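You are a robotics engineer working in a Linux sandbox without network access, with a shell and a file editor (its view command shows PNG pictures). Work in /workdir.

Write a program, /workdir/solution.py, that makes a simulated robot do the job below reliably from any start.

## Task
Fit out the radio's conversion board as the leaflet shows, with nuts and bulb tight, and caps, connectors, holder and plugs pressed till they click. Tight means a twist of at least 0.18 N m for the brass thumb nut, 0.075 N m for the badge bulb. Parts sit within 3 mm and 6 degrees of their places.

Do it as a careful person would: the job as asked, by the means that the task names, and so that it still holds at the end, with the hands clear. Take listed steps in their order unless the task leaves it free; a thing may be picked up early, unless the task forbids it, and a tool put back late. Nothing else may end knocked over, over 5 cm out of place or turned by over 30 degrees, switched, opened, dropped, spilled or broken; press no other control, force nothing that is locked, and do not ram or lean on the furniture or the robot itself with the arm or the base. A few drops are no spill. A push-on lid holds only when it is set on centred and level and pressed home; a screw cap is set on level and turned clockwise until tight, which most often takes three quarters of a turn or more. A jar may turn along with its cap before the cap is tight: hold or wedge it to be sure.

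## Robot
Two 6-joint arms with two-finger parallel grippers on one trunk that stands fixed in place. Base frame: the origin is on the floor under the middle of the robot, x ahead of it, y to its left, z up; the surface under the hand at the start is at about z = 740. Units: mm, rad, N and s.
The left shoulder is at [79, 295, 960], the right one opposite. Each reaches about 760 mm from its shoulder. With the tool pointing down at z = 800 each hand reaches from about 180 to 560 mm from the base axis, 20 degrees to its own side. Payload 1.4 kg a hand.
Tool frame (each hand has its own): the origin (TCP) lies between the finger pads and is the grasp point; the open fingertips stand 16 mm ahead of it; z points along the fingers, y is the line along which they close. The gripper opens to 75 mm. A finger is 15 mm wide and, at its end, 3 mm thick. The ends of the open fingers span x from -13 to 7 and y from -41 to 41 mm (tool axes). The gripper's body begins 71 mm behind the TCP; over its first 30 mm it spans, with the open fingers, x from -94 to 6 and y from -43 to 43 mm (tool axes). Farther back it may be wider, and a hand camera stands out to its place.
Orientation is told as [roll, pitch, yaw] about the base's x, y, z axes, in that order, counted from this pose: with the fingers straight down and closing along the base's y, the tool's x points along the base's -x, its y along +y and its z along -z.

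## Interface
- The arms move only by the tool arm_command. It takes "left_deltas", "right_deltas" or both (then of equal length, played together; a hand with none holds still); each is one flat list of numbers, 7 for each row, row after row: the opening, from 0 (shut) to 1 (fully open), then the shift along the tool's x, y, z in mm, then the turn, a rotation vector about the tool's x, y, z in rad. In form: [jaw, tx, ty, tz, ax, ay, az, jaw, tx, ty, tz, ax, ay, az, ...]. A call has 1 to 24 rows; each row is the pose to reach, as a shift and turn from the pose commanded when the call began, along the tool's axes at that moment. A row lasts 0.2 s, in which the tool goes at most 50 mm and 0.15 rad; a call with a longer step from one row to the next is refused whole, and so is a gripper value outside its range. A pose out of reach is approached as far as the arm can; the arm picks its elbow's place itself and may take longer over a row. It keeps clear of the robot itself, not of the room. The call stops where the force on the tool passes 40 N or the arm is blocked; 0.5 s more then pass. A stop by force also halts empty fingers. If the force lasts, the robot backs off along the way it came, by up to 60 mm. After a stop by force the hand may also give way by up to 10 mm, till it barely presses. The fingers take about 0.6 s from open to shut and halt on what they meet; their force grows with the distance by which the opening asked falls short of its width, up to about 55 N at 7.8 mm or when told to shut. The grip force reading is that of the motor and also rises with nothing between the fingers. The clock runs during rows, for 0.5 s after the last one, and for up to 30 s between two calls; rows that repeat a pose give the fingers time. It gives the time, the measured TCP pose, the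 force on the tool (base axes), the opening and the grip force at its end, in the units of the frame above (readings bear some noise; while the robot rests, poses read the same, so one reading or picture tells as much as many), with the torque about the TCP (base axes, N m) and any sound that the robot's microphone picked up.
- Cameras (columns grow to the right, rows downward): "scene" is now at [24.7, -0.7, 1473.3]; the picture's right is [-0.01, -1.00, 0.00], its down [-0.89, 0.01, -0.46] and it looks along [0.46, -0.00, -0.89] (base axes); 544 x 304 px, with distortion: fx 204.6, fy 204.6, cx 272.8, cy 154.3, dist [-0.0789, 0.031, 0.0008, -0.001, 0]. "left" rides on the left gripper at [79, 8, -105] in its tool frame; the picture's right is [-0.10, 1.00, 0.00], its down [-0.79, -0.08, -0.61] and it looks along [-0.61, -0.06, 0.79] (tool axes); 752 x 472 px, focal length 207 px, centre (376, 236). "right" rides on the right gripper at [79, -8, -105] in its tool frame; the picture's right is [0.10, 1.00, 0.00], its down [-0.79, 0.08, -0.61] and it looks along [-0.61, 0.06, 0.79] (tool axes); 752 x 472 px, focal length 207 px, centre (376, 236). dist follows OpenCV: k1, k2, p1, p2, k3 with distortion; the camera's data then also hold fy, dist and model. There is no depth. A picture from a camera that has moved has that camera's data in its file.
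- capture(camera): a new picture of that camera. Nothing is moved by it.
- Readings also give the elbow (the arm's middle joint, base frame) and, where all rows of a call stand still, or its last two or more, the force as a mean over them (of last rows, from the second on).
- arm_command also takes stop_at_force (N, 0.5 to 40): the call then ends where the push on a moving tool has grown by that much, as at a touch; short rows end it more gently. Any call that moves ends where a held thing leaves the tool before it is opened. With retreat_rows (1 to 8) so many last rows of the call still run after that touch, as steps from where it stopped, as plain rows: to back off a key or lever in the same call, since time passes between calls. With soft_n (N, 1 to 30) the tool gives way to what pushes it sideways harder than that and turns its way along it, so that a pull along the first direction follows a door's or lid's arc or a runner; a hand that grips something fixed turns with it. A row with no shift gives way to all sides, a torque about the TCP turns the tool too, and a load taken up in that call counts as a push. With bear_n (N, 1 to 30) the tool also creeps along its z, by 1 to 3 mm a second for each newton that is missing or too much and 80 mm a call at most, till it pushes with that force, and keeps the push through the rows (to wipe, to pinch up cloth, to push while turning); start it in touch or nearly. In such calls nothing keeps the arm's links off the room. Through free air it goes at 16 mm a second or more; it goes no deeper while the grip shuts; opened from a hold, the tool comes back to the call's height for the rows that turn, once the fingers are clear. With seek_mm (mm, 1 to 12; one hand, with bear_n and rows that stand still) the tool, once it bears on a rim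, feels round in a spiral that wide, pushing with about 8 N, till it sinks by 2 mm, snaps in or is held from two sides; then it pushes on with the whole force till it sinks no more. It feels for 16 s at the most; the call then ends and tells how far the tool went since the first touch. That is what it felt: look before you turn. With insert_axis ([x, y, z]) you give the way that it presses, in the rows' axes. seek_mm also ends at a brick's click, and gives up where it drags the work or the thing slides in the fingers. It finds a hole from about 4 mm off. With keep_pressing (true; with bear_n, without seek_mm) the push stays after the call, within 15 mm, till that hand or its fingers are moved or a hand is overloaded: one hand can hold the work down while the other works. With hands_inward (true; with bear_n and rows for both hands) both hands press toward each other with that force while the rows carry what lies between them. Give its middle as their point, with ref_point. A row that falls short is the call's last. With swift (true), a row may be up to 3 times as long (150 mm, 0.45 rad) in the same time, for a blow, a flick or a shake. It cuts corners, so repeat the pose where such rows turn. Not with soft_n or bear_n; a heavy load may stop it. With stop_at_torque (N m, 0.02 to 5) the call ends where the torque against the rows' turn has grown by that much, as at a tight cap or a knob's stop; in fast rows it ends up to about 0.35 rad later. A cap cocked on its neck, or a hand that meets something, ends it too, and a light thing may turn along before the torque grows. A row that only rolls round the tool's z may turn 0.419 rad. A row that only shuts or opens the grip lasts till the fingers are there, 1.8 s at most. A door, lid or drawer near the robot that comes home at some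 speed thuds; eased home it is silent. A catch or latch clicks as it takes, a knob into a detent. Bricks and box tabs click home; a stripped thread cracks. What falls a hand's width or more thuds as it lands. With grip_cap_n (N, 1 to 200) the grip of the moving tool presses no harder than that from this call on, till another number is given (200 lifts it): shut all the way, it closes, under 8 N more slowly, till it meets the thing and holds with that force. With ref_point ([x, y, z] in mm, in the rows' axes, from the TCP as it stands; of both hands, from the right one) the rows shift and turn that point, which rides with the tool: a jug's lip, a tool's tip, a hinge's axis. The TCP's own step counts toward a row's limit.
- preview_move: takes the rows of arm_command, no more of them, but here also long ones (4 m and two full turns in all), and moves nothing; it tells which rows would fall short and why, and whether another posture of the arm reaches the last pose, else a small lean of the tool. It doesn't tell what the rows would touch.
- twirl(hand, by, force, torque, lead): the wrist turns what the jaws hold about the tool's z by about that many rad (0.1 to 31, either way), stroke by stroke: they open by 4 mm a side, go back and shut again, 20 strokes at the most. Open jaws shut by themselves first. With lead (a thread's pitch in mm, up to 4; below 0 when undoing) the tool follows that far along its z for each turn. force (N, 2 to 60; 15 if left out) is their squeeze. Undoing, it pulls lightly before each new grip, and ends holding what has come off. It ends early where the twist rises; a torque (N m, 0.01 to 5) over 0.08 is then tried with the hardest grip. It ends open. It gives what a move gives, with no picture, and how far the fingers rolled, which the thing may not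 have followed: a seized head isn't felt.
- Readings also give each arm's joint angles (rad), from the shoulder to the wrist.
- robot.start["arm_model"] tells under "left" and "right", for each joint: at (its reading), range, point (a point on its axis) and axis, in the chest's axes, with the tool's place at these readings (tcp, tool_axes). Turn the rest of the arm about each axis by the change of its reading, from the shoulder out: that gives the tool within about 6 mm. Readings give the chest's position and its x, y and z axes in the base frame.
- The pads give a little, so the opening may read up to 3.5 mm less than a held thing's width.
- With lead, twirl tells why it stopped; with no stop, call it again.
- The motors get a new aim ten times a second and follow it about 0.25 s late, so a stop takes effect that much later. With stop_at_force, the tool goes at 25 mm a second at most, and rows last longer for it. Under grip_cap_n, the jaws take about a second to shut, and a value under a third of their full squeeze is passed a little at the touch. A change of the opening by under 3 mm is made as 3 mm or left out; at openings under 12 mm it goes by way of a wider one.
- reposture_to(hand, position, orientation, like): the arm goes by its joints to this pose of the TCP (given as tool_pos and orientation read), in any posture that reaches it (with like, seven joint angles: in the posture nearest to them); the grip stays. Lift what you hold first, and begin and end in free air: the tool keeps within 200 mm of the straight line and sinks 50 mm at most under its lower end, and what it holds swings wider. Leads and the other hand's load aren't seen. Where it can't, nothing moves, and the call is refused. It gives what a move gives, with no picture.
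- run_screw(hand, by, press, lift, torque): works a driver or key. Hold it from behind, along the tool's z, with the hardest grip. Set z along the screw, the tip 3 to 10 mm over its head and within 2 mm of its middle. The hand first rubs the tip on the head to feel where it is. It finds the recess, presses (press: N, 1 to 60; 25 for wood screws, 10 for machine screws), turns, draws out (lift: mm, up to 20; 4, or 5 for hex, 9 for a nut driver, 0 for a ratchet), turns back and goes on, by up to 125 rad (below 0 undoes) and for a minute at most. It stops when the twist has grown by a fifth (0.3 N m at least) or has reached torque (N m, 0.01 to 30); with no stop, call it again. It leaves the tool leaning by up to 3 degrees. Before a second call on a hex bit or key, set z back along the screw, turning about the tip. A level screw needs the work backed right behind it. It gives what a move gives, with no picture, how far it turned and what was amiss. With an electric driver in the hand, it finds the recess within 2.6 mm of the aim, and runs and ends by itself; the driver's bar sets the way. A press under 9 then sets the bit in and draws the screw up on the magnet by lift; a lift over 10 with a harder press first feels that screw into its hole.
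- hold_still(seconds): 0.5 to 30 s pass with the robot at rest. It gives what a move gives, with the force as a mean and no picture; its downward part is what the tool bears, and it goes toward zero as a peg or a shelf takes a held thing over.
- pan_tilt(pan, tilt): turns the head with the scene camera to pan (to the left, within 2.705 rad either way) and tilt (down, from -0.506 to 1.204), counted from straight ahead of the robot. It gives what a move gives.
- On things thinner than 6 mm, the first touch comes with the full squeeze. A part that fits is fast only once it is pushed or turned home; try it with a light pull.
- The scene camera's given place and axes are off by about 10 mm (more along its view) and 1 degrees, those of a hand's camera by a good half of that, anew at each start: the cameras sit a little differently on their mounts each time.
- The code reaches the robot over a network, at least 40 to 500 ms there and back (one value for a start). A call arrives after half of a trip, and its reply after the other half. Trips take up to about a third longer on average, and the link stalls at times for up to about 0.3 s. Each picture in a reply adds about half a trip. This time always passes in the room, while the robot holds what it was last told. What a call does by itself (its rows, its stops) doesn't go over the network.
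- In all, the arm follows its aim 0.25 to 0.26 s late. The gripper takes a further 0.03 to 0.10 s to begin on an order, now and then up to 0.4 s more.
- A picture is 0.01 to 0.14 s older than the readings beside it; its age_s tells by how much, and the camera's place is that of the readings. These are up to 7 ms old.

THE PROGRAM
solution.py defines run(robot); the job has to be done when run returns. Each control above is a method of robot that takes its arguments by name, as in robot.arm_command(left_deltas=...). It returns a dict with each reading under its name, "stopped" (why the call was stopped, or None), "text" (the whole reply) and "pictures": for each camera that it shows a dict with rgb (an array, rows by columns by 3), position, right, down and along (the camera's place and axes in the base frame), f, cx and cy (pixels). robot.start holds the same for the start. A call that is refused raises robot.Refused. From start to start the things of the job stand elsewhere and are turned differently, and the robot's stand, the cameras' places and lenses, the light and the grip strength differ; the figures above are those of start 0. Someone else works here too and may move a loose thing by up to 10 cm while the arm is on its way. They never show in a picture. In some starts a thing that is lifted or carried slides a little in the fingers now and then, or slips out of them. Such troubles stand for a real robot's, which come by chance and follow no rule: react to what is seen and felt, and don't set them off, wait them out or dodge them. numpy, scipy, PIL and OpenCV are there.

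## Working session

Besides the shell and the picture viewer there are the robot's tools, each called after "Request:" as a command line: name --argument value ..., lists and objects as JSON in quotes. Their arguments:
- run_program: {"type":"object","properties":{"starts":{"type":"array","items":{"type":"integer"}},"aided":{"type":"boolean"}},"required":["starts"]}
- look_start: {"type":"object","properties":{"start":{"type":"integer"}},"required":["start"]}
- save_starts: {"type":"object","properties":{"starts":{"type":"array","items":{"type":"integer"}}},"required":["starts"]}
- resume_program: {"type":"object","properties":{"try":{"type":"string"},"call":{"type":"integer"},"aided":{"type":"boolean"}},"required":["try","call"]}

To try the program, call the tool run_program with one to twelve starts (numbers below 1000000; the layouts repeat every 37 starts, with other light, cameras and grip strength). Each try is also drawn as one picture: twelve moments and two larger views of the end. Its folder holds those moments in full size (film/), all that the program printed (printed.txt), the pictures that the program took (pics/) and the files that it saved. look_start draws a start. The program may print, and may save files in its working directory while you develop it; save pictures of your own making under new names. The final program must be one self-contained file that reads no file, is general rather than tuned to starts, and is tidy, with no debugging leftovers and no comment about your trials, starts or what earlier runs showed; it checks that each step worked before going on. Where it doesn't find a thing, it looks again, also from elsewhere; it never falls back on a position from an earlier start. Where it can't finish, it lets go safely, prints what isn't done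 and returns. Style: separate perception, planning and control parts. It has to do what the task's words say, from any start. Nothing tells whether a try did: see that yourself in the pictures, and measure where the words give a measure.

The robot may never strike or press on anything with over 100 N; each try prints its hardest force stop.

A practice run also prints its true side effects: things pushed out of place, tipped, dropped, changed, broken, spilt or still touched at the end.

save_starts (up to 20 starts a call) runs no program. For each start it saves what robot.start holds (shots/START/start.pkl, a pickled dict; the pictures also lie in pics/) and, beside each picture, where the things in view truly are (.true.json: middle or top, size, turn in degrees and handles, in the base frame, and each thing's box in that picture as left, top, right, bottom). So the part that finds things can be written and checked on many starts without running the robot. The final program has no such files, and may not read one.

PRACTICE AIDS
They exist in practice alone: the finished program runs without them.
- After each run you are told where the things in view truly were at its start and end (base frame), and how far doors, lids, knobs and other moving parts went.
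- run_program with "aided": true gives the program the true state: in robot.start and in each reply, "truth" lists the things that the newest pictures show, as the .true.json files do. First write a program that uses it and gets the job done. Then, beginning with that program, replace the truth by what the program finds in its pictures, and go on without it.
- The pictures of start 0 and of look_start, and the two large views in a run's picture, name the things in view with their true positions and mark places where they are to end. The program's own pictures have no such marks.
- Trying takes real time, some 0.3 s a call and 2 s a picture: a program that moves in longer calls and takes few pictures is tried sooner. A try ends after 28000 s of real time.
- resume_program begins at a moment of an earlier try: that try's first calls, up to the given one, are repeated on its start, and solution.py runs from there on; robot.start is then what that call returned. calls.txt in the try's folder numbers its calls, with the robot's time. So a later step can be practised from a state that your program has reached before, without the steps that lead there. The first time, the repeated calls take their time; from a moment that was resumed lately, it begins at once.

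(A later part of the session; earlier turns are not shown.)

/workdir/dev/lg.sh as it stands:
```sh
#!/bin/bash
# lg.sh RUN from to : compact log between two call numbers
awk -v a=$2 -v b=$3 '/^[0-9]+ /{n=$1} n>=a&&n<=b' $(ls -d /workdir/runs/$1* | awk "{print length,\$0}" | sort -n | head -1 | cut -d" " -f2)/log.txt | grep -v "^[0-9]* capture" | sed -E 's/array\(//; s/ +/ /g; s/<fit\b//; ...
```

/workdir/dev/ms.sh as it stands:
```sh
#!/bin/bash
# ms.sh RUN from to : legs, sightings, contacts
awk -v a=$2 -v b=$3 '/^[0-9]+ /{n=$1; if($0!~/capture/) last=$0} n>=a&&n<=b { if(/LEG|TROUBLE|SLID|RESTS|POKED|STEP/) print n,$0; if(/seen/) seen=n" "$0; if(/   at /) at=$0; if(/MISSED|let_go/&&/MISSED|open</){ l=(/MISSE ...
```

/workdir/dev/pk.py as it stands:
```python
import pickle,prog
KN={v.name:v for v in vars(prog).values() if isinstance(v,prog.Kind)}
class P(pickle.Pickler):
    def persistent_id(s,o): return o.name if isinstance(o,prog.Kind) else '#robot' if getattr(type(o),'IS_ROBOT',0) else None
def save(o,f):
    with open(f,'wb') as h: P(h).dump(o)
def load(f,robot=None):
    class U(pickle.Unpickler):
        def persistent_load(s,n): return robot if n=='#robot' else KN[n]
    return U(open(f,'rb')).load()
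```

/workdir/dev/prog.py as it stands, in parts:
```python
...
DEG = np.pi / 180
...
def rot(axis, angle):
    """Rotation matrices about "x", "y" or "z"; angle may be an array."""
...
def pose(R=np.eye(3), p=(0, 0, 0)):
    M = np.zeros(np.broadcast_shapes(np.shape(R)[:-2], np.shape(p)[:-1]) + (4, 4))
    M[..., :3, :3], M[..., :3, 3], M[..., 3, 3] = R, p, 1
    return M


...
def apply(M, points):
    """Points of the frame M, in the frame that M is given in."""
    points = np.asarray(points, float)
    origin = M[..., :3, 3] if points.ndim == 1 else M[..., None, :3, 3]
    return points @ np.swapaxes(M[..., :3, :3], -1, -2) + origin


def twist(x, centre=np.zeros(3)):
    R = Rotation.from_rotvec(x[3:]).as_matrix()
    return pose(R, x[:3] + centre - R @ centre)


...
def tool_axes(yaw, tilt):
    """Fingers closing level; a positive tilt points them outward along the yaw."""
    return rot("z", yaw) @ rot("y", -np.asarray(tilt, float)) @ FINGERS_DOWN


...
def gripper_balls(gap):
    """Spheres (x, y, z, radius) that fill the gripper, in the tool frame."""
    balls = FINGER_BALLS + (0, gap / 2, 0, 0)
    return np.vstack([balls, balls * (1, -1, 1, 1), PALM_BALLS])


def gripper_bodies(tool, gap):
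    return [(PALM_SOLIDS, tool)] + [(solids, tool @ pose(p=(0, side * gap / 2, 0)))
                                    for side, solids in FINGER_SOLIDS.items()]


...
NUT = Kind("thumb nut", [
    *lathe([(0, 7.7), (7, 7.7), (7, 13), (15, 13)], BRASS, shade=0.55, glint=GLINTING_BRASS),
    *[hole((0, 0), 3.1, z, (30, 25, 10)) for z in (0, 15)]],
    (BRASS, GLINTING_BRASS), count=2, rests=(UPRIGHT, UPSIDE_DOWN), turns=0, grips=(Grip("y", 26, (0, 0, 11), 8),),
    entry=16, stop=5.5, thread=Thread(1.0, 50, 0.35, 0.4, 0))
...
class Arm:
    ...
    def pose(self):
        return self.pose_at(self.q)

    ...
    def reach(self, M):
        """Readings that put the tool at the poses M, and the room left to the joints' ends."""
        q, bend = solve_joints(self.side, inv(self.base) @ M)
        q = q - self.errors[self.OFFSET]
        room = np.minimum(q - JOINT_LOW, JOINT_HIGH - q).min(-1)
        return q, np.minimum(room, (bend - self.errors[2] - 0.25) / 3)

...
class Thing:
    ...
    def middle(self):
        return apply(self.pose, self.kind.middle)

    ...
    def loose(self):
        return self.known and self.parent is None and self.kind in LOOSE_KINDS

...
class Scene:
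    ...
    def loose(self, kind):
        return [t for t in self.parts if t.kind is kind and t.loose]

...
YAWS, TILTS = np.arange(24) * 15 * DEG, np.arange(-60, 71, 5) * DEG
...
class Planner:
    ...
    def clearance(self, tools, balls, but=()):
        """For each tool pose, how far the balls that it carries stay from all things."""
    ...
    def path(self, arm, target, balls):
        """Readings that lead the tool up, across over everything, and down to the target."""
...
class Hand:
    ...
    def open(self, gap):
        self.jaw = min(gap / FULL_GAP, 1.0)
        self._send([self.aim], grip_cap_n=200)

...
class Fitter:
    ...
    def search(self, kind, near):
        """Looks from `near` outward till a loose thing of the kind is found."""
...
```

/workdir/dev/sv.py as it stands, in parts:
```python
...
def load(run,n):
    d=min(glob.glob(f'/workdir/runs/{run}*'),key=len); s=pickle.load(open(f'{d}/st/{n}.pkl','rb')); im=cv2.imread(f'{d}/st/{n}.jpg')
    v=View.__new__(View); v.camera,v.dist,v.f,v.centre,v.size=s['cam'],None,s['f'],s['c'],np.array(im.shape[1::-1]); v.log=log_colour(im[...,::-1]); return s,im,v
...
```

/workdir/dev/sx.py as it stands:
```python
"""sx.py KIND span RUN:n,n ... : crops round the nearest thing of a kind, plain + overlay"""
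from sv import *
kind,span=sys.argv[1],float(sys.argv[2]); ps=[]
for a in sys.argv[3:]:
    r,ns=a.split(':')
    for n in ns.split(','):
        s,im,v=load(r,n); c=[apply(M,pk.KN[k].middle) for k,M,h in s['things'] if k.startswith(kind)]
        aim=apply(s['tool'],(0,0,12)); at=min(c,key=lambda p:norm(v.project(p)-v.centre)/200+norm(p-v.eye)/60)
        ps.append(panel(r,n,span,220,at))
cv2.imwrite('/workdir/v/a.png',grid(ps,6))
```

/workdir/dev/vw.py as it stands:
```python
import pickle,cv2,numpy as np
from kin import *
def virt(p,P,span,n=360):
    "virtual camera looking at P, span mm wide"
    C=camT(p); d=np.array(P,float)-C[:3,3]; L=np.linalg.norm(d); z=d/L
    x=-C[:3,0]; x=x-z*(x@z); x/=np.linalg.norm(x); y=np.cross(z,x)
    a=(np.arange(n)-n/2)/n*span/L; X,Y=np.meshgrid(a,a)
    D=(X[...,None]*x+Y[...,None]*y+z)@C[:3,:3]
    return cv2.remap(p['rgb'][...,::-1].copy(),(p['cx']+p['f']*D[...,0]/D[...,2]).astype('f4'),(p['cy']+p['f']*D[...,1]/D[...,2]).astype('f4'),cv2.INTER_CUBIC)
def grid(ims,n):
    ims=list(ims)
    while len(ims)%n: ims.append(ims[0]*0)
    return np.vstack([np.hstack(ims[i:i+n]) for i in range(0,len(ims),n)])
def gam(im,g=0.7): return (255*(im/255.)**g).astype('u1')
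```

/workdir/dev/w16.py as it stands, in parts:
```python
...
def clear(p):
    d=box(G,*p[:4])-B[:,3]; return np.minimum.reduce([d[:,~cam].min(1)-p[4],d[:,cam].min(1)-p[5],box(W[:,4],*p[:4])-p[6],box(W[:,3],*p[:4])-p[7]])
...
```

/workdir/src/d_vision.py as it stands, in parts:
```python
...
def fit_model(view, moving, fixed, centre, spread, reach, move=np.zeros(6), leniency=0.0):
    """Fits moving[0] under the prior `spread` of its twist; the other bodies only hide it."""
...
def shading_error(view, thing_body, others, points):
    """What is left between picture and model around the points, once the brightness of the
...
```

View /workdir/v/a.png

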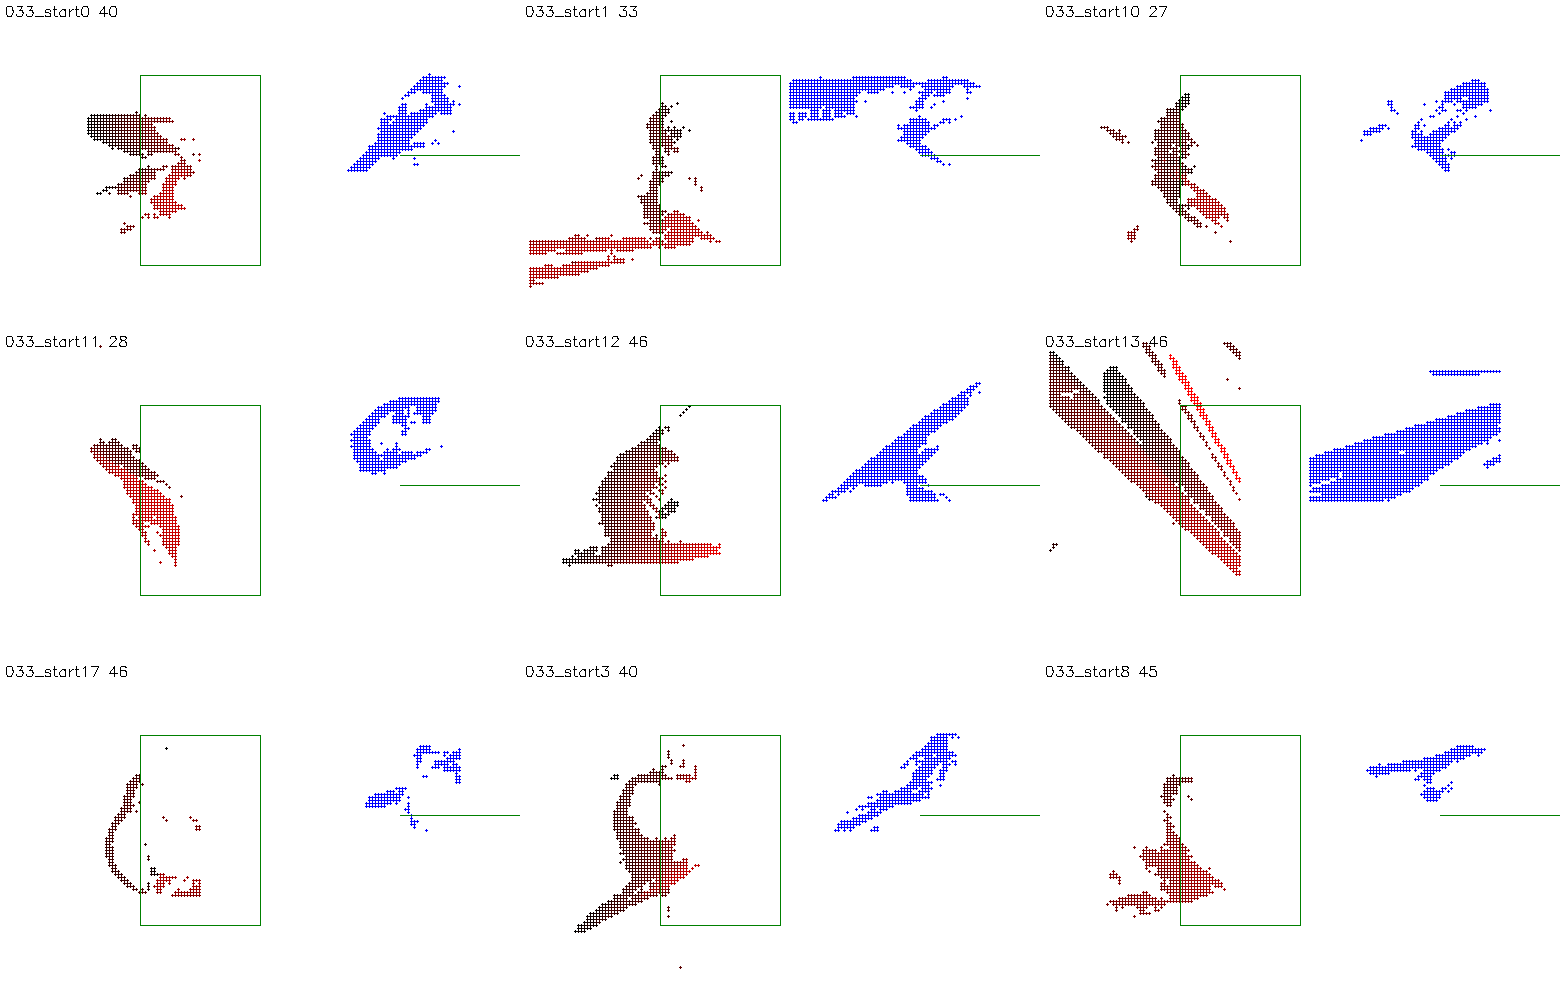

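```bash
cd /workdir && dev/lg.sh 033_start8 1016 1046 150 | grep -v -E "fit board|CHECK|fit ampl"; dev/lg.sh 033_start0 1612 1631 150 | grep -v -E "fit board|CHECK|fit ampl"
```

```text
 fit bulb 126 0.55 10 [0. 2.2 -1.3 -0.2 -0. -0.3]
 fit bulb 126 0.57 8 [-0.1 2.1 -1.2 -0.1 -0. -0.3]
1017 1667s r glide<pick<fetch 3 [356.5 119.4 789.8] F [-1.5 -2.6 1.2]  gap 36.7 0.1 stops so far: 1 the hardest at 40 N
1018 1669s r glide<pick<fetch 3 [355.6 121.6 777.9] F [0.9 0. 1.7]  gap 36.7 0.2 stops so far: 1 the hardest at 40 N
 fit bulb 104 0.92 12 [0.8 3.5 -0.7 0.1 -0.1 0.3]
1020 1670s r settle<pick<fetch 4 [356.3 123. 776.4] F [-1.5 -2.8 4.3]  gap 36.7 0.1 stops so far: 1 the hardest at 40 N
1021 1672s r close<pick<fetch 2 [356.8 123.5 776.5] F [-1.88 -2.86 3.31]  gap 20.7 16.5 stops so far: 1 the hardest at 40 N
1022 1674s r glide<rise<pick 3 [357.8 123.9 798.3] F [0.6 0.8 -2.6]  gap 20.7 16.6 stops so far: 1 the hardest at 40 N
 fit bulb 79 0.68 2 [1.4 3.1 -1.1 -0. 0. 0.1]
 fit bulb 87 0.64 1 [-0.9 -2. -1.3 0.1 -0.1 -0.2]
 fit bulb 87 0.64 0 [-0.9 -1.9 -1.2 0.2 -0.1 -0.2]
1024 1679s r travel<come_over 22 [570.8 -18.9 881.3] F [-5.6 -5.7 0.2]  gap 20.7 16.8 stops so far: 1 the hardest at 40 N
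 at [-1.1 -0.1 44.2 0.2 -0. -0. ]
 fit bulb 96 0.51 1 [-0.2 0.1 0.3 0.4 -0. -0. ]
 fit bulb 99 0.56 9 [-1.4 1.3 10.1 0.8 0.7 0. ]
 fit bulb 99 0.55 1 [-1. 0.4 0.1 1.9 2.9 0. ]
1026 1681s r glide<come_over 3 [570.4 -20.9 868.1] F [-0.8 -1. 0.8]  gap 20.7 16.4 stops so far: 1 the hardest at 40 N
 at [0. 0.3 31.8 0.2 0. -0. ]
 fit bulb 95 0.49 0 [-0. 0. 0.1 0.1 -0.2 -0. ]
 fit bulb 93 0.45 1 [-0.3 0.2 -0.1 0.5 0.4 -0. ]
 fit bulb 93 0.54 1 [-1. 0.5 -0.3 2. 3. 0. ]
 seen [-1.8 0.6 30.9 0.2 -0.1 0. ] slid [1.2 -0.2 -0.2] sd [0.4 0.5] truth -
1028 1683s r glide 3 [568.5 -23. 856.4] F [1.7 2.6 0.9]  gap 20.7 16.7 stops so far: 1 the hardest at 40 N
 at [-0.8 -2.1 20. 0. 0. 0. ]
 fit bulb 95 0.50 0 [-0. 0.1 0. 0.2 -0. -0. ]
 fit bulb 90 0.54 5 [-0.5 0.4 -0.1 1.1 1.4 -0. ]
 fit bulb 99 0.56 2 [-1.1 0.7 -0.8 2.7 3.6 -0. ]
 seen [-2.1 -2.1 19. 0. 0.1 0. ] slid [1.1 -0.3 -0.3] sd [0.4 0.5] truth -
1030 1685s r settle 4 [570.2 -22.3 858. ] F [-1. -0.5 1.1]  gap 20.7 16.6 stops so far: 1 the hardest at 40 N
 at [0.4 -0.2 21.3 -0.1 0. -0. ]
1031 1686s r glide 4 [568.4 -19.5 847.1] F [0.8 -0.2 1.2]  gap 20.7 16.4 stops so far: 1 the hardest at 40 N
 at [-0.5 -0.4 10.5 -0.4 0.2 0. ]
1032 1688s r glide 3 [568.8 -19.5 839.8] F [-3.8 -4.2 1.3]  gap 20.7 17.4 stops so far: 1 the hardest at 40 N
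 at [-0.3 -0.2 3.2 -0.5 0.2 -0. ]
 fit bulb 97 0.41 0 [-0. 0.1 0.5 0.3 -0. -0. ]
 fit bulb 94 0.42 0 [-0.1 0.1 0.4 0.4 0.3 -0. ]
 fit bulb 101 0.54 2 [-1.4 0.8 -0.2 3.2 4.8 -0.1]
 seen [-1. -0.6 2.3 -0.5 0.1 -0. ] slid [1.1 -0.3 -0.3] sd [0.4 0.4] truth -
1034 1689s r open<let_go 1 [569.4 -19.7 838.6] F [0.07 0.22 0.89]  gap 29.7 0.1 stops so far: 1 the hardest at 40 N
1035 1690s r glide<withdraw<let_go 4 [559.5 -10.6 862.6] F [-0.9 -2. -1.6]  gap 29.7 0.1 stops so far: 1 the hardest at 40 N
 fit bulb 107 0.50 3 [-0.1 0. -3.3 0.5 1.1 0. ]
 RESTS [-0.63 -0.04 2.75 -0.15 0.91 0. ] truth -
STEP tighten 19 bulb
 STROKE right 16 yaw 86 tilt 40
1037 1695s r travel<come_over<screw 18 [582.9 -33.1 862.2] F [-9.8 -2.7 -1.2]  gap 32.6 0.0 stops so far: 1 the hardest at 40 N
1039 1698s r travel<come_over<screw 5 [577. -23.5 862.3] F [-0.3 -0.4 1.8]  gap 32.6 0.0 stops so far: 1 the hardest at 40 N
1041 1700s r glide<come_over<screw 4 [589.3 -21.6 859.4] F [-6. -1.5 -0.1]  gap 32.6 0.1 stops so far: 1 the hardest at 40 N
1043 1701s r glide<screw<tighten 4 [591.4 -19.7 847.7] F [-9.6 -3. -0.2]  gap 32.6 0.1 stops so far: 1 the hardest at 40 N
1044 1703s r settle<screw<tighten 4 [588.6 -20.6 836.7] F [6.3 2.1 0.6]  gap 32.6 0.1 stops so far: 1 the hardest at 40 N
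1045 1704s r settle<screw<tighten 4 [589.9 -20. 838.4] F [10.4 3. 0.1]  gap 32.6 0.0 stops so far: 1 the hardest at 40 N
1046 1706s r close<screw<tighten 2 [589.7 -21.2 836.8] F [3.79 1.16 -0.11]  gap 0.0 42.8 stops so far: 1 the hardest at 40 N
 TROUBLE the bulb is not between the fingers
 fit bulb 90 0.72 1 [1.3 2.5 -0.7 -0.2 0.1 0.1]
1613 2583s r travel<come_over 22 [511.1 -10.3 873. ] F [-1.1 -0.1 2. ]  gap 20.8 15.9
 at [-2.8 1.1 42.4 0.8 0.5 -0. ]
 fit bulb 92 0.65 8 [-0.4 0.5 1.1 -0.1 0.1 0. ]
 fit bulb 82 0.71 2 [-0.5 0.6 -1.9 0.5 0.6 0. ]
 fit bulb 88 0.74 1 [-0.9 0.7 -1.7 1.1 1.2 0. ]
 SLID
1615 2584s r glide<come_over 2 [512.1 -11.6 862.4] F [-5.7 -5.9 1. ]  gap 20.8 16.5
 at [-1.4 0.3 28.8 -0.2 0.2 -0. ]
 fit bulb 94 0.61 2 [-0.3 0.3 2.9 -0.1 -0.5 0. ]
 fit bulb 93 0.59 1 [-0.6 0.5 3.2 0.2 0. -0. ]
 fit bulb 80 0.70 1 [-0.9 0.6 1. 2. 3. -0. ]
 seen [-2.1 -1.4 28.6 -0.2 -0.1 -0. ] slid [-2.4 2.2 -0.3] sd [0.4 0.5] truth -
1617 2586s r glide 3 [513.6 -13.4 855.4] F [-0.3 -1.2 1.6]  gap 20.8 16.3
 at [1. -0.6 22. -0.3 0. -0. ]
 fit bulb 85 0.71 0 [-0.1 0.1 1.9 0.2 0.1 -0. ]
 seen [-0.4 -2.3 22.3 -0.3 0. 0. ] slid [-2.1 1.8 -0.4] sd [0.4 0.5] truth -
1619 2589s r settle 4 [512.6 -12. 853.9] F [-2.9 -4. 1.2]  gap 20.8 16.3
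 at [-0.2 -0.2 21. -0.1 0.1 0. ]
1620 2590s r glide 4 [512.7 -12.3 842.9] F [-0.4 0.3 1.5]  gap 20.8 16.6
 at [-0.1 -0.4 10. -0.1 0.1 0. ]
1621 2592s r glide 3 [512.5 -12.2 835.4] F [-3.7 -5.8 0.9]  gap 20.8 16.1
 at [-0.1 -0.4 2.5 0.1 0.1 0. ]
 fit bulb 82 0.56 1 [0.2 -0.1 -1.3 0.2 0.2 0. ]
 fit bulb 83 0.55 1 [0.4 -0.4 0.8 0.2 -0.1 -0. ]
 fit bulb 102 0.63 7 [-1.6 0.9 1.7 6.4 8.8 -0.1]
 seen [-0.4 -2.4 1.6 0.1 -0. 0. ] slid [-2.3 2.1 -0.4] sd [0.4 0.4] truth -
1623 2593s r open<let_go 1 [512.8 -11.8 835.5] F [-3.55 -4.93 1.32]  gap 29.6 0.1
1624 2595s r glide<withdraw<let_go 4 [503.7 -5.6 858.5] F [1. -0.7 -2.2]  gap 29.6 0.0
 fit bulb 96 0.86 26 [-3.3 2.5 -6.1 -0.7 -1.8 0. ]
1626 2600s r travel<observe<views_of 19 [524.2 4.6 895.7] F [2.5 2.5 1. ]  gap 74.9 0.1
 fit bulb 123 0.05 3 [-0.6 0.2 3.3 -0.3 -0.4 0. ]
1628 2605s r park<travel<observe 17 [270. -490.2 997.2] F [3.4 -0.8 1.1]  gap 74.9 0.1
1629 2609s l travel<observe<views_of 18 [538. -30.3 917.5] F [-5.8 2.9 -0.9]  gap 74.9 0.1
 fit bulb 94 0.01 7 [3.7 3.8 -1.5 -0.2 0.2 0.4]
 TROUBLE the bulb is not in its place
1631 2610s l open<recover<do 1 [538. -30.3 917.7] F [-4.88 2.09 -0.67]  gap 74.9 0.0
```

```bash
cd /workdir/dev; python sx.py bulb 50 033_start8:1019,1023,1025,1029,1033,1036 033_start0:1612,1614,1618,1622,1625,1627
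```

```text
(no output)
```

View /workdir/v/a.png

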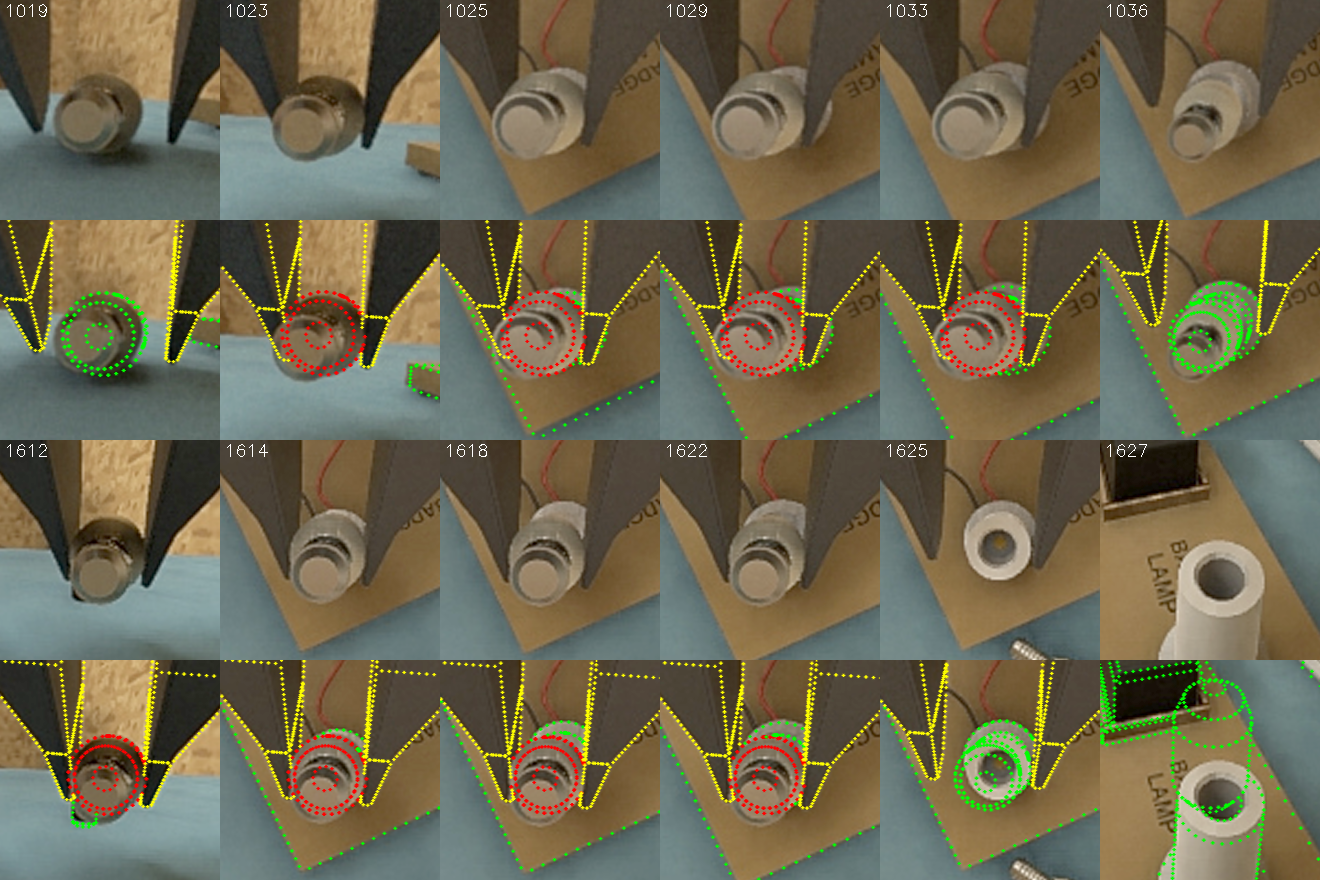

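```bash
cd /workdir && dev/lg.sh 033_start8 994 1016 150 | grep -E "LEG|fit bulb|SLID|let_go"; grep capture runs/033_start8/log.txt | awk '$1>=994&&$1<=1019{printf "%s ",$1}'; echo; dev/lg.sh 033_start0 1583 1612 150 | grep -E "LEG|fit bulb|SLID|let_go"; grep capture runs/033_start0/log.txt | awk '$1>=1583&&$1<=1612{printf "%s ",$1}'
```

```text
 LEG bulb [511. 314. 751.] left yaw -109 tilt -0 -> yaw -120 tilt -0 [384. 139. 751.] width 22.4
 fit bulb 100 0.78 3 [0.9 1.1 0.2 0.1 -0.1 0.1]
 fit bulb 111 0.54 3 [-0. 1. 0.1 0.1 -0. 0.7]
 fit bulb 86 0.70 1 [-0.8 -2.2 -3.1 0.3 -0.1 -0. ]
 fit bulb 88 0.62 1 [-1. -1.6 -2.7 0.1 -0. -0.1]
 fit bulb 88 0.63 1 [-1.2 -1.8 -2.8 0.3 -0.2 -0.1]
 fit bulb 90 0.62 1 [-0.4 -0.6 0.6 6.1 -3.5 -0. ]
1010 1653s l open<let_go<lay 1 [366.3 112.9 755.6] F [-1.87 0.89 1.4 ]  gap 28.6 0.1 stops so far: 1 the hardest at 40 N
1011 1654s l glide<withdraw<let_go 4 [366.1 114. 784.8] F [-0.3 0.5 -2.1]  gap 28.6 0.0 stops so far: 1 the hardest at 40 N
 fit bulb 100 0.80 1 [2.1 0.8 0.7 0.2 -0.1 0.6]
 LEG bulb [373. 116. 751.] right yaw 61 tilt 50 -> yaw 147 tilt -40 final lean -0.00 width 22.4
 fit bulb 126 0.55 10 [0. 2.2 -1.3 -0.2 -0. -0.3]
 fit bulb 126 0.57 8 [-0.1 2.1 -1.2 -0.1 -0. -0.3]
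994 998 1001 1005 1007 1012 1016 1019 
 LEG bulb [371. 353. 751.] left yaw -31 tilt -0 -> yaw -120 tilt -0 [334. 234. 751.] width 22.4
 fit bulb 99 0.74 1 [-0. 0.3 -0.4 -0. -0. 0. ]
 fit bulb 115 0.78 1 [0.2 -0.5 -0.8 -0. 0. 0. ]
 fit bulb 87 0.56 1 [1.8 -1.4 -3.2 -0. -0.1 0.1]
 fit bulb 88 0.55 1 [1.7 -1.2 -2.8 0. 0.1 0.1]
 fit bulb 80 0.57 4 [2. -1.7 -6. -4.5 -7.6 -0. ]
 fit bulb 87 0.53 1 [-1.1 -1.4 -3.1 -0.1 0.1 -0. ]
 fit bulb 87 0.56 1 [-1.1 -1.3 -3.3 -0.3 0.2 -0. ]
 fit bulb 84 0.57 1 [-1.1 -1.2 -3.8 -1.5 0.9 0.1]
1598 2554s l open<let_go<lay 1 [310.2 201.1 753.8] F [-0.98 -0.28 1.7 ]  gap 28.6 0.1
1599 2556s l glide<withdraw<let_go 4 [309.1 200.8 783.4] F [-0.5 -0.2 -2.6]  gap 28.6 0.0
 fit bulb 102 0.80 1 [2.2 1.2 -0.2 0.2 -0.1 -0. ]
 LEG bulb [322. 210. 751.] right yaw 60 tilt 50 -> yaw 146 tilt -40 final lean -0.00 width 22.4
 fit bulb 121 0.50 6 [0.3 1.5 -1.1 0.2 -0.2 0.3]
 fit bulb 122 0.51 6 [0.2 1.4 -1.1 0.2 -0.2 0.3]
 fit bulb 102 0.73 2 [0.7 1.6 -0.2 -0.1 0.1 -0. ]
 fit bulb 90 0.72 1 [1.3 2.5 -0.7 -0.2 0.1 0.1]
1583 1586 1589 1593 1595 1600 1605 1608 1612 
```

```bash
cd /workdir/dev; python sx.py bulb 60 033_start8:998,1001,1005,1007,1012,1016 033_start0:1586,1589,1593,1595,1600,1605
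```

```text
(no output)
```

View /workdir/v/a.png

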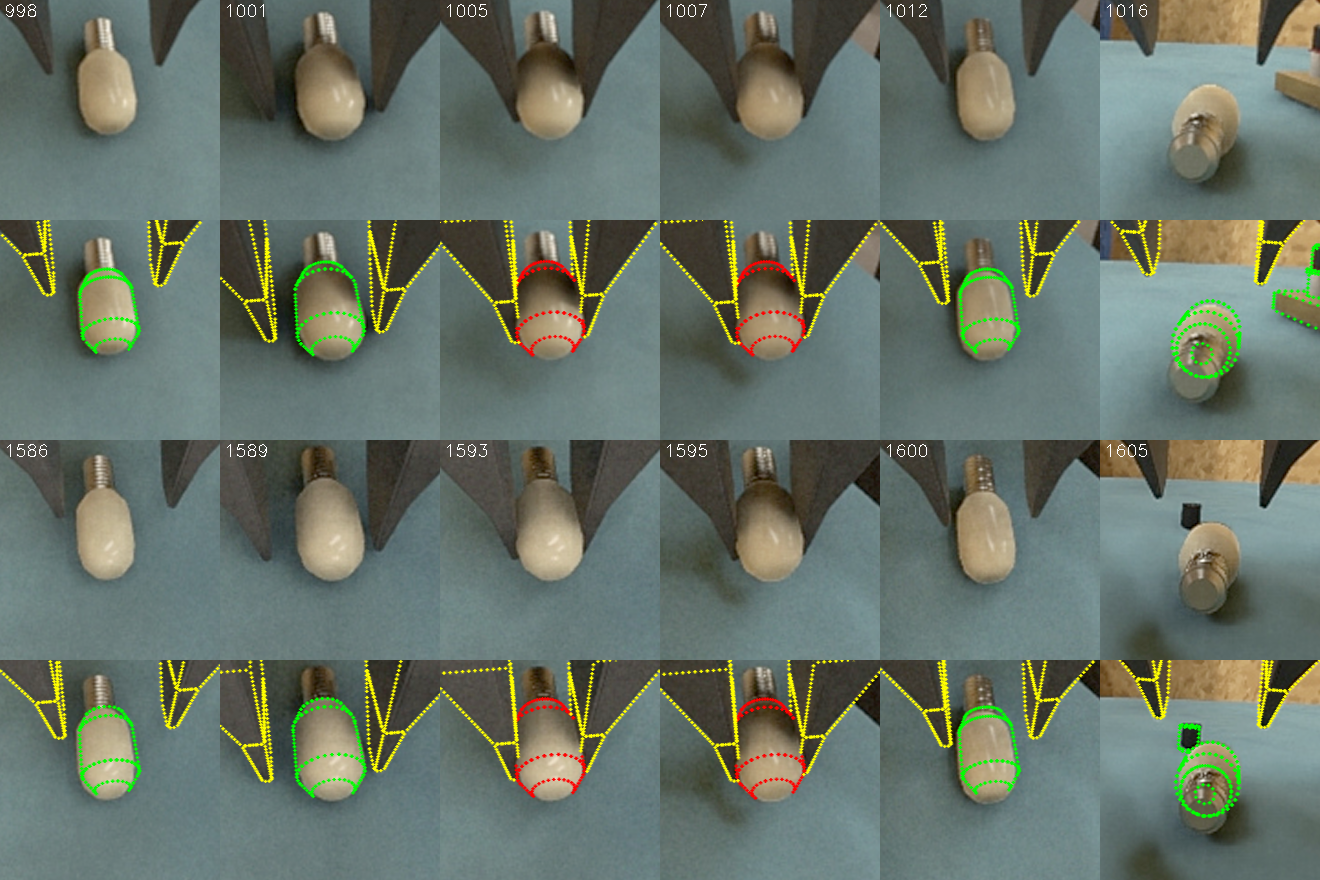

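```bash
cd /workdir/dev && cat > h4.py <<'E'
from sv import *
import os,re
res={}
for d in sorted(glob.glob('/workdir/runs/033_start*')):
    run=os.path.basename(d); L=open(d+'/log.txt').read().split('\n'); kind=None; k=0
    for l in L:
        if 'LEG' in l: kind=re.search(r'LEG ([a-z ]+) \[',l)[1]; k=0
        if 'capture' in l and 'pick<' in l and kind in('cap','bulb','lamp holder','plug','thumb nut'):
            k+=1; n=int(l.split()[0])
            if k!=1 or run.endswith('t0') and 470<n<1160: continue
            s,im,v=load(run,n); K=pk.KN[kind]; tcp=s['tool'][:3,3]
            M=min([M for kk,M,h in s['things'] if kk==kind],key=lambda M:norm(apply(M,K.middle)-tcp))
            others=gripper_bodies(s['tool'],s['gap'])+[(pk.KN[kk].solids,N) for kk,N,h in s['things'] if N is not M and norm(N[:3,3]-M[:3,3])<200]
            zs=np.vstack([x.corners for x in K.solids if x.sharp])[:,2]; Ms=[]; sh=[]
            for N in (M,M@pose(rot('y',np.pi),(0,0,zs.min()+zs.max()))):
                mid=apply(N,K.middle); sp=np.diag(np.square([3,3,1,DEG,DEG,8*DEG])); f=fit_model(v,[(K.solids,N)],others,mid,sp,10,leniency=.8)
                Ms.append(twist(f.move,mid)@N if f else N); sh.append(f.share if f else 0)
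            if sh[0]<.48: continue
            pts=np.vstack([apply(N,K.corners) for N in Ms]); e=[shading_error(v,(K.solids,N),others,pts) for N in Ms]
            res.setdefault(kind,[]).append(f"{run[9:]}:{n}{'u' if abs(M[2,2])>.7 else ''} {sh[0]-sh[1]:+.2f}{np.log(e[1]/e[0]):+.2f}")
for k,r in res.items(): print(k,' | '.join(r))
E
python h4.py
```

```text
cap 0:236 +0.20+0.14 | 0:249 +0.13+0.17 | 0:268u +0.05+0.13 | 0:295 +0.34+0.12 | 0:313u +0.10-0.07 | 0:343 +0.15+0.13 | 0:360u +0.02-0.05 | 0:397 +0.06-0.17 | 0:418 +0.10-0.10 | 0:427u +0.02+0.17 | 0:448u +0.01+0.07 | 0:467u +0.09+0.13 | 1:156 +0.04+0.34 | 1:179u +0.06+0.17 | 1:206 +0.09+0.21 | 1:227u +0.34+0.42 | 1:261 +0.40+0.25 | 1:282 +0.11-0.00 | 1:300 -0.02+0.14 | 1:320u +0.05+0.30 | 1:350 +0.16+0.12 | 1:369u +0.04+0.31 | 10:239 -0.02+0.20 | 10:259u +0.04+0.33 | 10:289 +0.35+0.46 | 10:309 +0.38+0.00 | 10:333 +0.06+0.43 | 10:348u +0.14+0.09 | 10:376 +0.12+0.21 | 10:399u +0.03+0.36 | 10:426u +0.05+0.53 | 11:189 +0.09+0.27 | 11:206u +0.04-0.00 | 11:234 +0.01+0.40 | 11:251u +0.06-0.03 | 11:285 +0.07+0.21 | 11:302u +0.02+0.28 | 12:207 +0.01+0.41 | 12:224 +0.09+0.14 | 12:241u +0.06-0.09 | 12:269 +0.10+0.20 | 12:286u +0.01+0.12 | 12:313 +0.05+0.28 | 12:329u +0.06+0.18 | 12:355 +0.10+0.09 | 12:371u +0.03+0.08 | 13:216 +0.06+0.22 | 13:237u +0.02+0.32 | 13:268 +0.09+0.10 | 13:287 +0.26+0.27 | 13:309u +0.07+0.45 | 13:338 +0.29+0.32 | 13:357u +0.02+0.31 | 13:381 +0.23+0.33 | 13:397u +0.10+0.36 | 17:305 +0.06+0.25 | 17:335 +0.07+0.38 | 17:370 -0.03+0.03 | 17:386 +0.15+0.16 | 17:406u +0.09+0.40 | 17:521 +0.09-0.14 | 17:543 +0.08+0.36 | 17:564 +0.08+0.47 | 17:608u +0.06+0.09 | 17:653 +0.18+0.21 | 17:673u +0.00+0.40 | 3:225 +0.04+0.32 | 3:254 +0.08-0.10 | 3:269 +0.18+0.19 | 3:283 -0.01+0.35 | 3:300u +0.12+0.17 | 3:326 +0.14-0.23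 | 3:342 +0.20+0.12 | 3:354 +0.02+0.10 | 3:371u +0.11+0.50 | 3:439 +0.10+0.17 | 3:451 +0.03+0.33 | 3:466u +0.10+0.19 | 5:168 +0.14+0.21 | 5:187u -0.01+0.09 | 5:215 +0.05-0.07 | 5:231u -0.13-0.25 | 5:304 +0.25+0.13 | 5:324 +0.12+0.12 | 5:344 +0.14+0.25 | 5:365u +0.08+0.39 | 5:401 +0.28+0.29 | 5:420u -0.00+0.30 | 5:446u -0.15-0.22 | 5:510u -0.00-0.16 | 5:572u +0.05-0.16 | 5:649 -0.01-0.09 | 5:667u -0.13-0.17 | 5:730u -0.07-0.23 | 5:795u -0.09-0.20 | 5:858u -0.10-0.63 | 5:923u +0.04-0.09 | 8:163 +0.03+0.50 | 8:181u +0.09+0.20 | 8:210 +0.06+0.50 | 8:233 +0.27-0.03 | 8:251u +0.02+0.30 | 8:281u +0.06+0.09 | 8:309 +0.14+0.21
thumb nut 0:1217u +0.40+0.61 | 0:1311u +0.32+0.47 | 1:633u +0.61+0.73 | 1:766u +0.72+1.09 | 10:35u +0.50+0.42 | 10:596u +0.56+0.63 | 10:691u +0.41+0.56 | 11:569u +0.52+0.64 | 11:672u +0.42+0.40 | 13:559u +0.49+0.54 | 17:883u +0.52+0.92 | 17:1000u +0.36+0.48 | 3:694u +0.35+0.23 | 3:779u +0.45+0.57 | 5:1246u +0.33+0.49 | 5:1347u +0.29+0.65 | 8:509u +0.35+0.38 | 8:642u +0.33+0.51
plug 0:1471 +0.08+0.25 | 1:981 +0.58+0.50 | 1:998 -0.17+0.32 | 10:868 +0.03+0.46 | 11:837 +0.57+0.34 | 11:858 +0.66+0.66 | 11:874 +0.56+0.68 | 11:890 +0.49+0.58 | 12:783 +0.32+0.52 | 12:795 +0.41+0.59 | 12:813 +0.57+0.78 | 12:834 +0.32+0.58 | 12:852 +0.39+0.30 | 13:920 +0.11+0.50 | 17:1198 +0.54+0.48 | 17:1213 +0.55+0.76 | 17:1229 +0.39+0.51 | 17:1267 -0.12+0.22 | 3:643 +0.44+0.21 | 3:946 -0.07+0.32 | 3:958 +0.34+0.47 | 5:1543 +0.06-0.03 | 5:1551 +0.10-0.07 | 8:854 +0.05+0.31
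lamp holder 0:1561 +0.00+0.35 | 1:1071 +0.46+0.46 | 1:1087 +0.39+0.71 | 10:938 +0.33+0.68 | 10:955 +0.21+0.46 | 11:1001 +0.50+0.94 | 11:1017 +0.03+0.21 | 12:1149 +0.34+0.35 | 12:1170 +0.09+0.26 | 13:1916 +0.22+0.22 | 17:1360 +0.13+0.91 | 17:1377 +0.41+0.71 | 3:1041 +0.21+0.25 | 3:1058 +0.19+0.33 | 5:1859 +0.44+0.23 | 5:1872 +0.55+0.35 | 5:1887 +0.12+0.18 | 8:946 +0.27+0.64 | 8:966 +0.14+0.26
bulb 0:1586 -0.18-0.73 | 0:1605 -0.26-0.06 | 0:1639 +0.08+0.13 | 0:1643 +0.04+0.14 | 0:1662 +0.02+0.07 | 1:1116 +0.16+0.58 | 1:1132 +0.24+0.54 | 10:982 +0.33+0.05 | 11:1047 +0.12+0.00 | 12:1198 +0.22+0.45 | 12:1214 -0.02-0.07 | 13:1944 +0.21+0.81 | 13:1960 +0.01+0.03 | 3:1086 +0.07+0.66 | 3:1103 -0.00+0.03 | 5:1912 +0.24+0.69 | 5:1928 -0.11-0.02 | 5:1934 +0.04-0.04 | 8:998 -0.14-0.44 | 8:1016 -0.30+0.13
```

```bash
cd /workdir && dev/ms.sh 033_start12 570 735 190 | head -30; python - <<'E'
import json,glob
for s in range(20):
    try: T=[t for f in glob.glob(f'/workdir/shots/{s}/pics/*.true.json') for t in (lambda j: j if isinstance(j,list) else j['things'])(json.load(open(f)))]
    except Exception as e: print(e); continue
    T={(t['name'],tuple(t['centre'])):t for t in T if 'centre' in t}.values()
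    near=[(t['name'][-9:],[round(c) for c in t['centre'][:2]]) for t in T if t['centre'][0]<275 and t['centre'][2]>740 and t['centre'][2]<765 and abs(t['centre'][1])<500 and 'test' not in t['name']]
    print(s,near)
E
```

```text
570 RESTS [-1.36 0.68 -0.68 -2.62 0.69 0.22] TRUE-err [2.7 -0.9 0.6] tilt 0 (3) dyaw -0
570 STEP clear_cord 15 plug
576 STEP fit 12 clamp bar
576 LEG clamp bar [281. 256. 746.] left yaw -91 tilt 0 -> yaw 1 tilt 0 final lean -0.00 width 22
IN 598 seen [-0.6 -0.1 -0.1 -0.1 0.1 0.2] slid [0. -1. 1.2] TRUE-err [0.1 -1.4 0.1] tilt 1 (0) dyaw -0 | at [-0.4 -0.3 -0.5 -0.2 0.1 0.2] F [-5.8 3.1 3.3] M [0.03 0.06 0.02] gap 21.1 34.6
601 RESTS [-0.61 -1.24 2.47 -0.94 0.37 0.05] TRUE-err [0.1 0.6 -2.5] tilt 0 (1) dyaw -0
601 STEP fit 13 thumb nut
603 TROUBLE the thumb nut is out of reach
607 TROUBLE the thumb nut is out of reach
609 LEG thumb nut [208. 342. 748.] left yaw 0 tilt -30 -> yaw -149 tilt -30 final lean -0.00 width 26
MISS 624 seen [0.5 -1.5 19.5 0.1 -0.1 -0. ] slid [1.7 1.4 -0.1] TRUE-err [0.4 0.3 -0. ] tilt 1 (0) | at [3. 1.6 15. 0.7 -1.7 0. ] F [-7.3 2.7 8.7] M [0.05 0.19 0. ] gap 24.9 35.2
MISS 629 seen [2.1 -0.8 19.5 0.1 -0.8 -0. ] slid [1.7 1.4 -0.1] TRUE-err [0.8 0.4 -0. ] tilt 1 (1) | at [2.4 1.9 14.2 0.5 -1. 0. ] F [-4. 0.2 6.7] M [0.01 0.11 -0.01] gap 24.9 35.2
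IN 638 seen [-0.5 -0.1 5.6 0.2 0.4 -0. ] slid [1.8 1.3 -0. ] TRUE-err [0.2 -0.1 -0.1] tilt 0 (0) | at [-1.8 0.9 5. 0.3 0.4 -0. ] F [-1.3 -0.7 3.2] M [0.04 0.11 0.02] gap 24.9 35.0
641 RESTS [-0. 0.1 6.42 0.03 -0.02 -0. ] TRUE-err [0.6 -0.4 -0.9] tilt 0 (0)
641 STEP run_down 13 thumb nut
700 STEP fit 14 thumb nut
702 TROUBLE the thumb nut is out of reach
706 TROUBLE the thumb nut is out of reach
710 TROUBLE the thumb nut is out of reach
714 TROUBLE the thumb nut is out of reach
718 TROUBLE the thumb nut is out of reach
722 TROUBLE the thumb nut is out of reach
726 TROUBLE the thumb nut is out of reach
730 TROUBLE the thumb nut is out of reach
732 STEP tighten 13 thumb nut
0 []
1 []
2 []
3 []
4 []
5 [('thumb nut', [272, 68])]
6 []
7 []
8 []
9 []
10 []
11 []
12 [('te spacer', [223, -235]), ('te spacer', [199, -419]), (' post cap', [257, -448]), ('nal block', [203, 21]), ('thumb nut', [192, 71]), ('thumb nut', [217, 340])]
13 []
14 []
15 []
16 []
17 []
18 []
19 []
```

```bash
cd /workdir/dev && cat > z2.py <<'E'
from prog import *
import pk,sys
np.set_printoptions(precision=2,suppress=True,linewidth=200)
class R: IS_ROBOT=1
job=pk.load('/workdir/runs/033_start12/ck700.pkl',R())
sc,pl=job.scene,job.planner; pl.setbacks.clear()
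t=sc.loose(NUT)[0]; print(t.pose, [(x.kind.name,x.middle.round()) for x in sc.things if norm(x.middle-t.middle)<150])
R_=tool_axes(YAWS[:,None],np.arange(-50,51,10)*DEG); T=pose(R_,apply(t.pose,(0,0,11))-8*R_[...,2])
for arm in pl.arms:
    room=arm.reach(T)[1]; print(arm.name); print((room.T*100).astype(int))
b=gripper_balls(40); print(pl.clearance(T.reshape(-1,4,4),b,[t]).reshape(24,-1).T.astype(int))
E
python z2.py; grep -rn -i "trunk" /workdir/NOTES* /workdir/notes* 2>/dev/null | head
```

```text
[[  1.     0.    -0.   187.98]
 [ -0.     1.     0.    71.1 ]
 [  0.    -0.     1.   740.13]
 [  0.     0.     0.     1.  ]] [('lever connector', array([234., 192., 747.])), ('lamp holder', array([310., 157., 753.])), ('spacer', array([296.,  -5., 762.])), ('terminal block', array([300.,  62., 782.])), ('spacer', array([295.,  93., 762.])), ('terminal block', array([301.,  26., 782.])), ('cap', array([295.,  93., 778.])), ('cap', array([296.,  -4., 778.])), ('amplifier', array([328.,  44., 781.])), ('thumb nut', array([188.,  71., 748.]))]
left
[[  36   42   50   58   56   21  -25  -72  -99  -54   -7   34   60   56   48   41   34   20    9    2    0    2   10   21]
 [  41   47   54   61   50   14  -26  -71  -99  -54  -11   28   54   60   53   46   40   35   30   24   22   25   31   36]
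 [  46   51   57   63   40    6  -31  -72 -100  -57  -16   19   50   62   56   51   46   42   38   36   36   37   39   42]
 [  51   55   60   57   29   -2  -37  -75 -101  -61  -24    9   40   63   59   54   51   47   45   43   43   44   45   48]
 [  55   58   61   45   18  -11  -44  -78 -101  -66  -32    0   29   56   61   58   55   53   51   50   50   50   51   53]
 [  59   61   60   34    6  -21  -51  -82 -102  -71  -40  -10   17   44   62   61   59   58   57   57   56   57   57   58]
 [  63   63   48   22   -4  -31  -58  -86 -103  -76  -48  -21    5   32   59   63   63   63   63   63   63   63   63   63]
 [  57   62   36    9  -17  -42  -66  -89 -103  -80  -57  -32   -7   19   46   61   57   53   49   48   47   48   50   53]
 [  51   51   22   -4  -29  -52  -73  -92 -104  -85  -65  -43  -20    4   32   60   50   41   34   30   29   31   35   42]
 [  48   37    6  -20  -42  -62  -79  -96 -104  -89  -72  -55  -34  -11   16   49   45   31   20   14   12   15   22   33]
 [  47   20  -11  -36  -56  -72  -86  -99 -111  -93  -80  -66  -49  -28   -2   32   44   24    9    1   -1    2   11   27]]
right
[[ -10  -42  -49  -53  -55  -56  -54  -51  -45  -36   15   31   43   15  -25  -61  -92  -95  -65  -32    7   48   36   23]
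 [  16  -23  -37  -41  -43  -44  -42  -39  -33    3   23   34   45   13  -22  -57  -90  -94  -62  -27    8   44   39   28]
 [  23   13  -12  -29  -31  -32  -30  -27    4   19   29   37   41   10  -22  -56  -89  -93  -60  -27    6   39   41   32]
 [  29   23   16   11    5    3    9   14   20   26   33   39   34    5  -25  -57  -89  -93  -60  -28    3   33   42   36]
 [  34   30   26   23   22   21   23   25   28   32   36   41   27    0  -29  -59  -90  -93  -62  -31   -1   26   42   38]
 [  38   36   34   33   32   32   32   33   35   37   39   41   20   -6  -34  -63  -92  -94  -65  -36   -7   19   42   40]
 [  41   41   41   41   41   41   41   41   41   41   41   39   12  -14  -41  -68  -94  -95  -68  -41  -14   11   38   41]
 [  43   45   47   48   49   49   48   47   46   44   42   30    3  -23  -48  -73  -97  -95  -72  -48  -23    2   29   41]
 [  45   49   52   54   56   56   55   53   50   47   43   20   -7  -33  -57  -78  -99  -96  -76  -55  -32   -7   19   41]
 [  46   52   57   60   62   62   61   58   54   49   41    9  -19  -44  -65  -84 -102  -97  -80  -62  -42  -19    7   38]
 [  46   54   60   61   54   53   57   62   57   50   30   -5  -34  -57  -75  -90 -104  -98  -84  -70  -53  -33   -7   25]]
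[[ -21  -14  -14   -9  -12  -12  -28  -76  -96 -112 -128 -138 -138 -138 -128 -112  -96  -76  -28  -16  -16  -14  -20  -23]
 [ -17  -17  -17   -9  -15  -15  -28  -58  -85 -106 -120 -124 -119 -124 -120 -106  -85  -58  -28  -18  -18  -17  -17  -17]
 [ -15  -16  -16  -16  -14  -13  -27  -56  -83 -102 -115 -118 -113 -118 -115 -102  -83  -56  -27  -13  -14  -16  -16  -17]
 [ -30  -30  -30  -30  -27  -19  -27  -54  -78  -96 -105 -108 -103 -108 -105  -96  -78  -54  -27  -19  -27  -30  -30  -30]
 [ -39  -39  -39  -39  -39  -25  -27  -51  -72  -88  -97  -99  -94  -99  -97  -88  -72  -51  -27  -25  -39  -39  -39  -39]
 [ -52  -52  -52  -52  -51  -31  -27  -48  -66  -79  -87  -88  -83  -88  -87  -79  -66  -48  -27  -31  -51  -52  -52  -52]
 [ -69  -69  -69  -69  -61  -36  -27  -44  -59  -69  -74  -74  -68  -74  -74  -69  -59  -44  -27  -36  -61  -69  -69  -69]
 [ -89  -89  -89  -89  -69  -41  -27  -40  -51  -57  -60  -58  -51  -58  -60  -57  -51  -40  -27  -41  -69  -89  -89  -89]
 [-111 -111 -111 -103  -76  -44  -27  -35  -41  -44  -44  -40  -33  -40  -44  -44  -41  -35  -27  -44  -76 -103 -111 -111]
 [-136 -136 -131 -109  -80  -46  -27  -30  -32  -30  -27  -23  -21  -21  -27  -30  -32  -30  -27  -46  -80 -109 -131 -136]
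 [-151 -148 -135 -112  -83  -47  -27  -25  -21  -16  -16  -16  -16  -16  -23  -19  -21  -25  -27  -47  -83 -112 -135 -148]]
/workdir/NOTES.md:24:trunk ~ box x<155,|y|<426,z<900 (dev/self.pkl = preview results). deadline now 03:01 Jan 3
```

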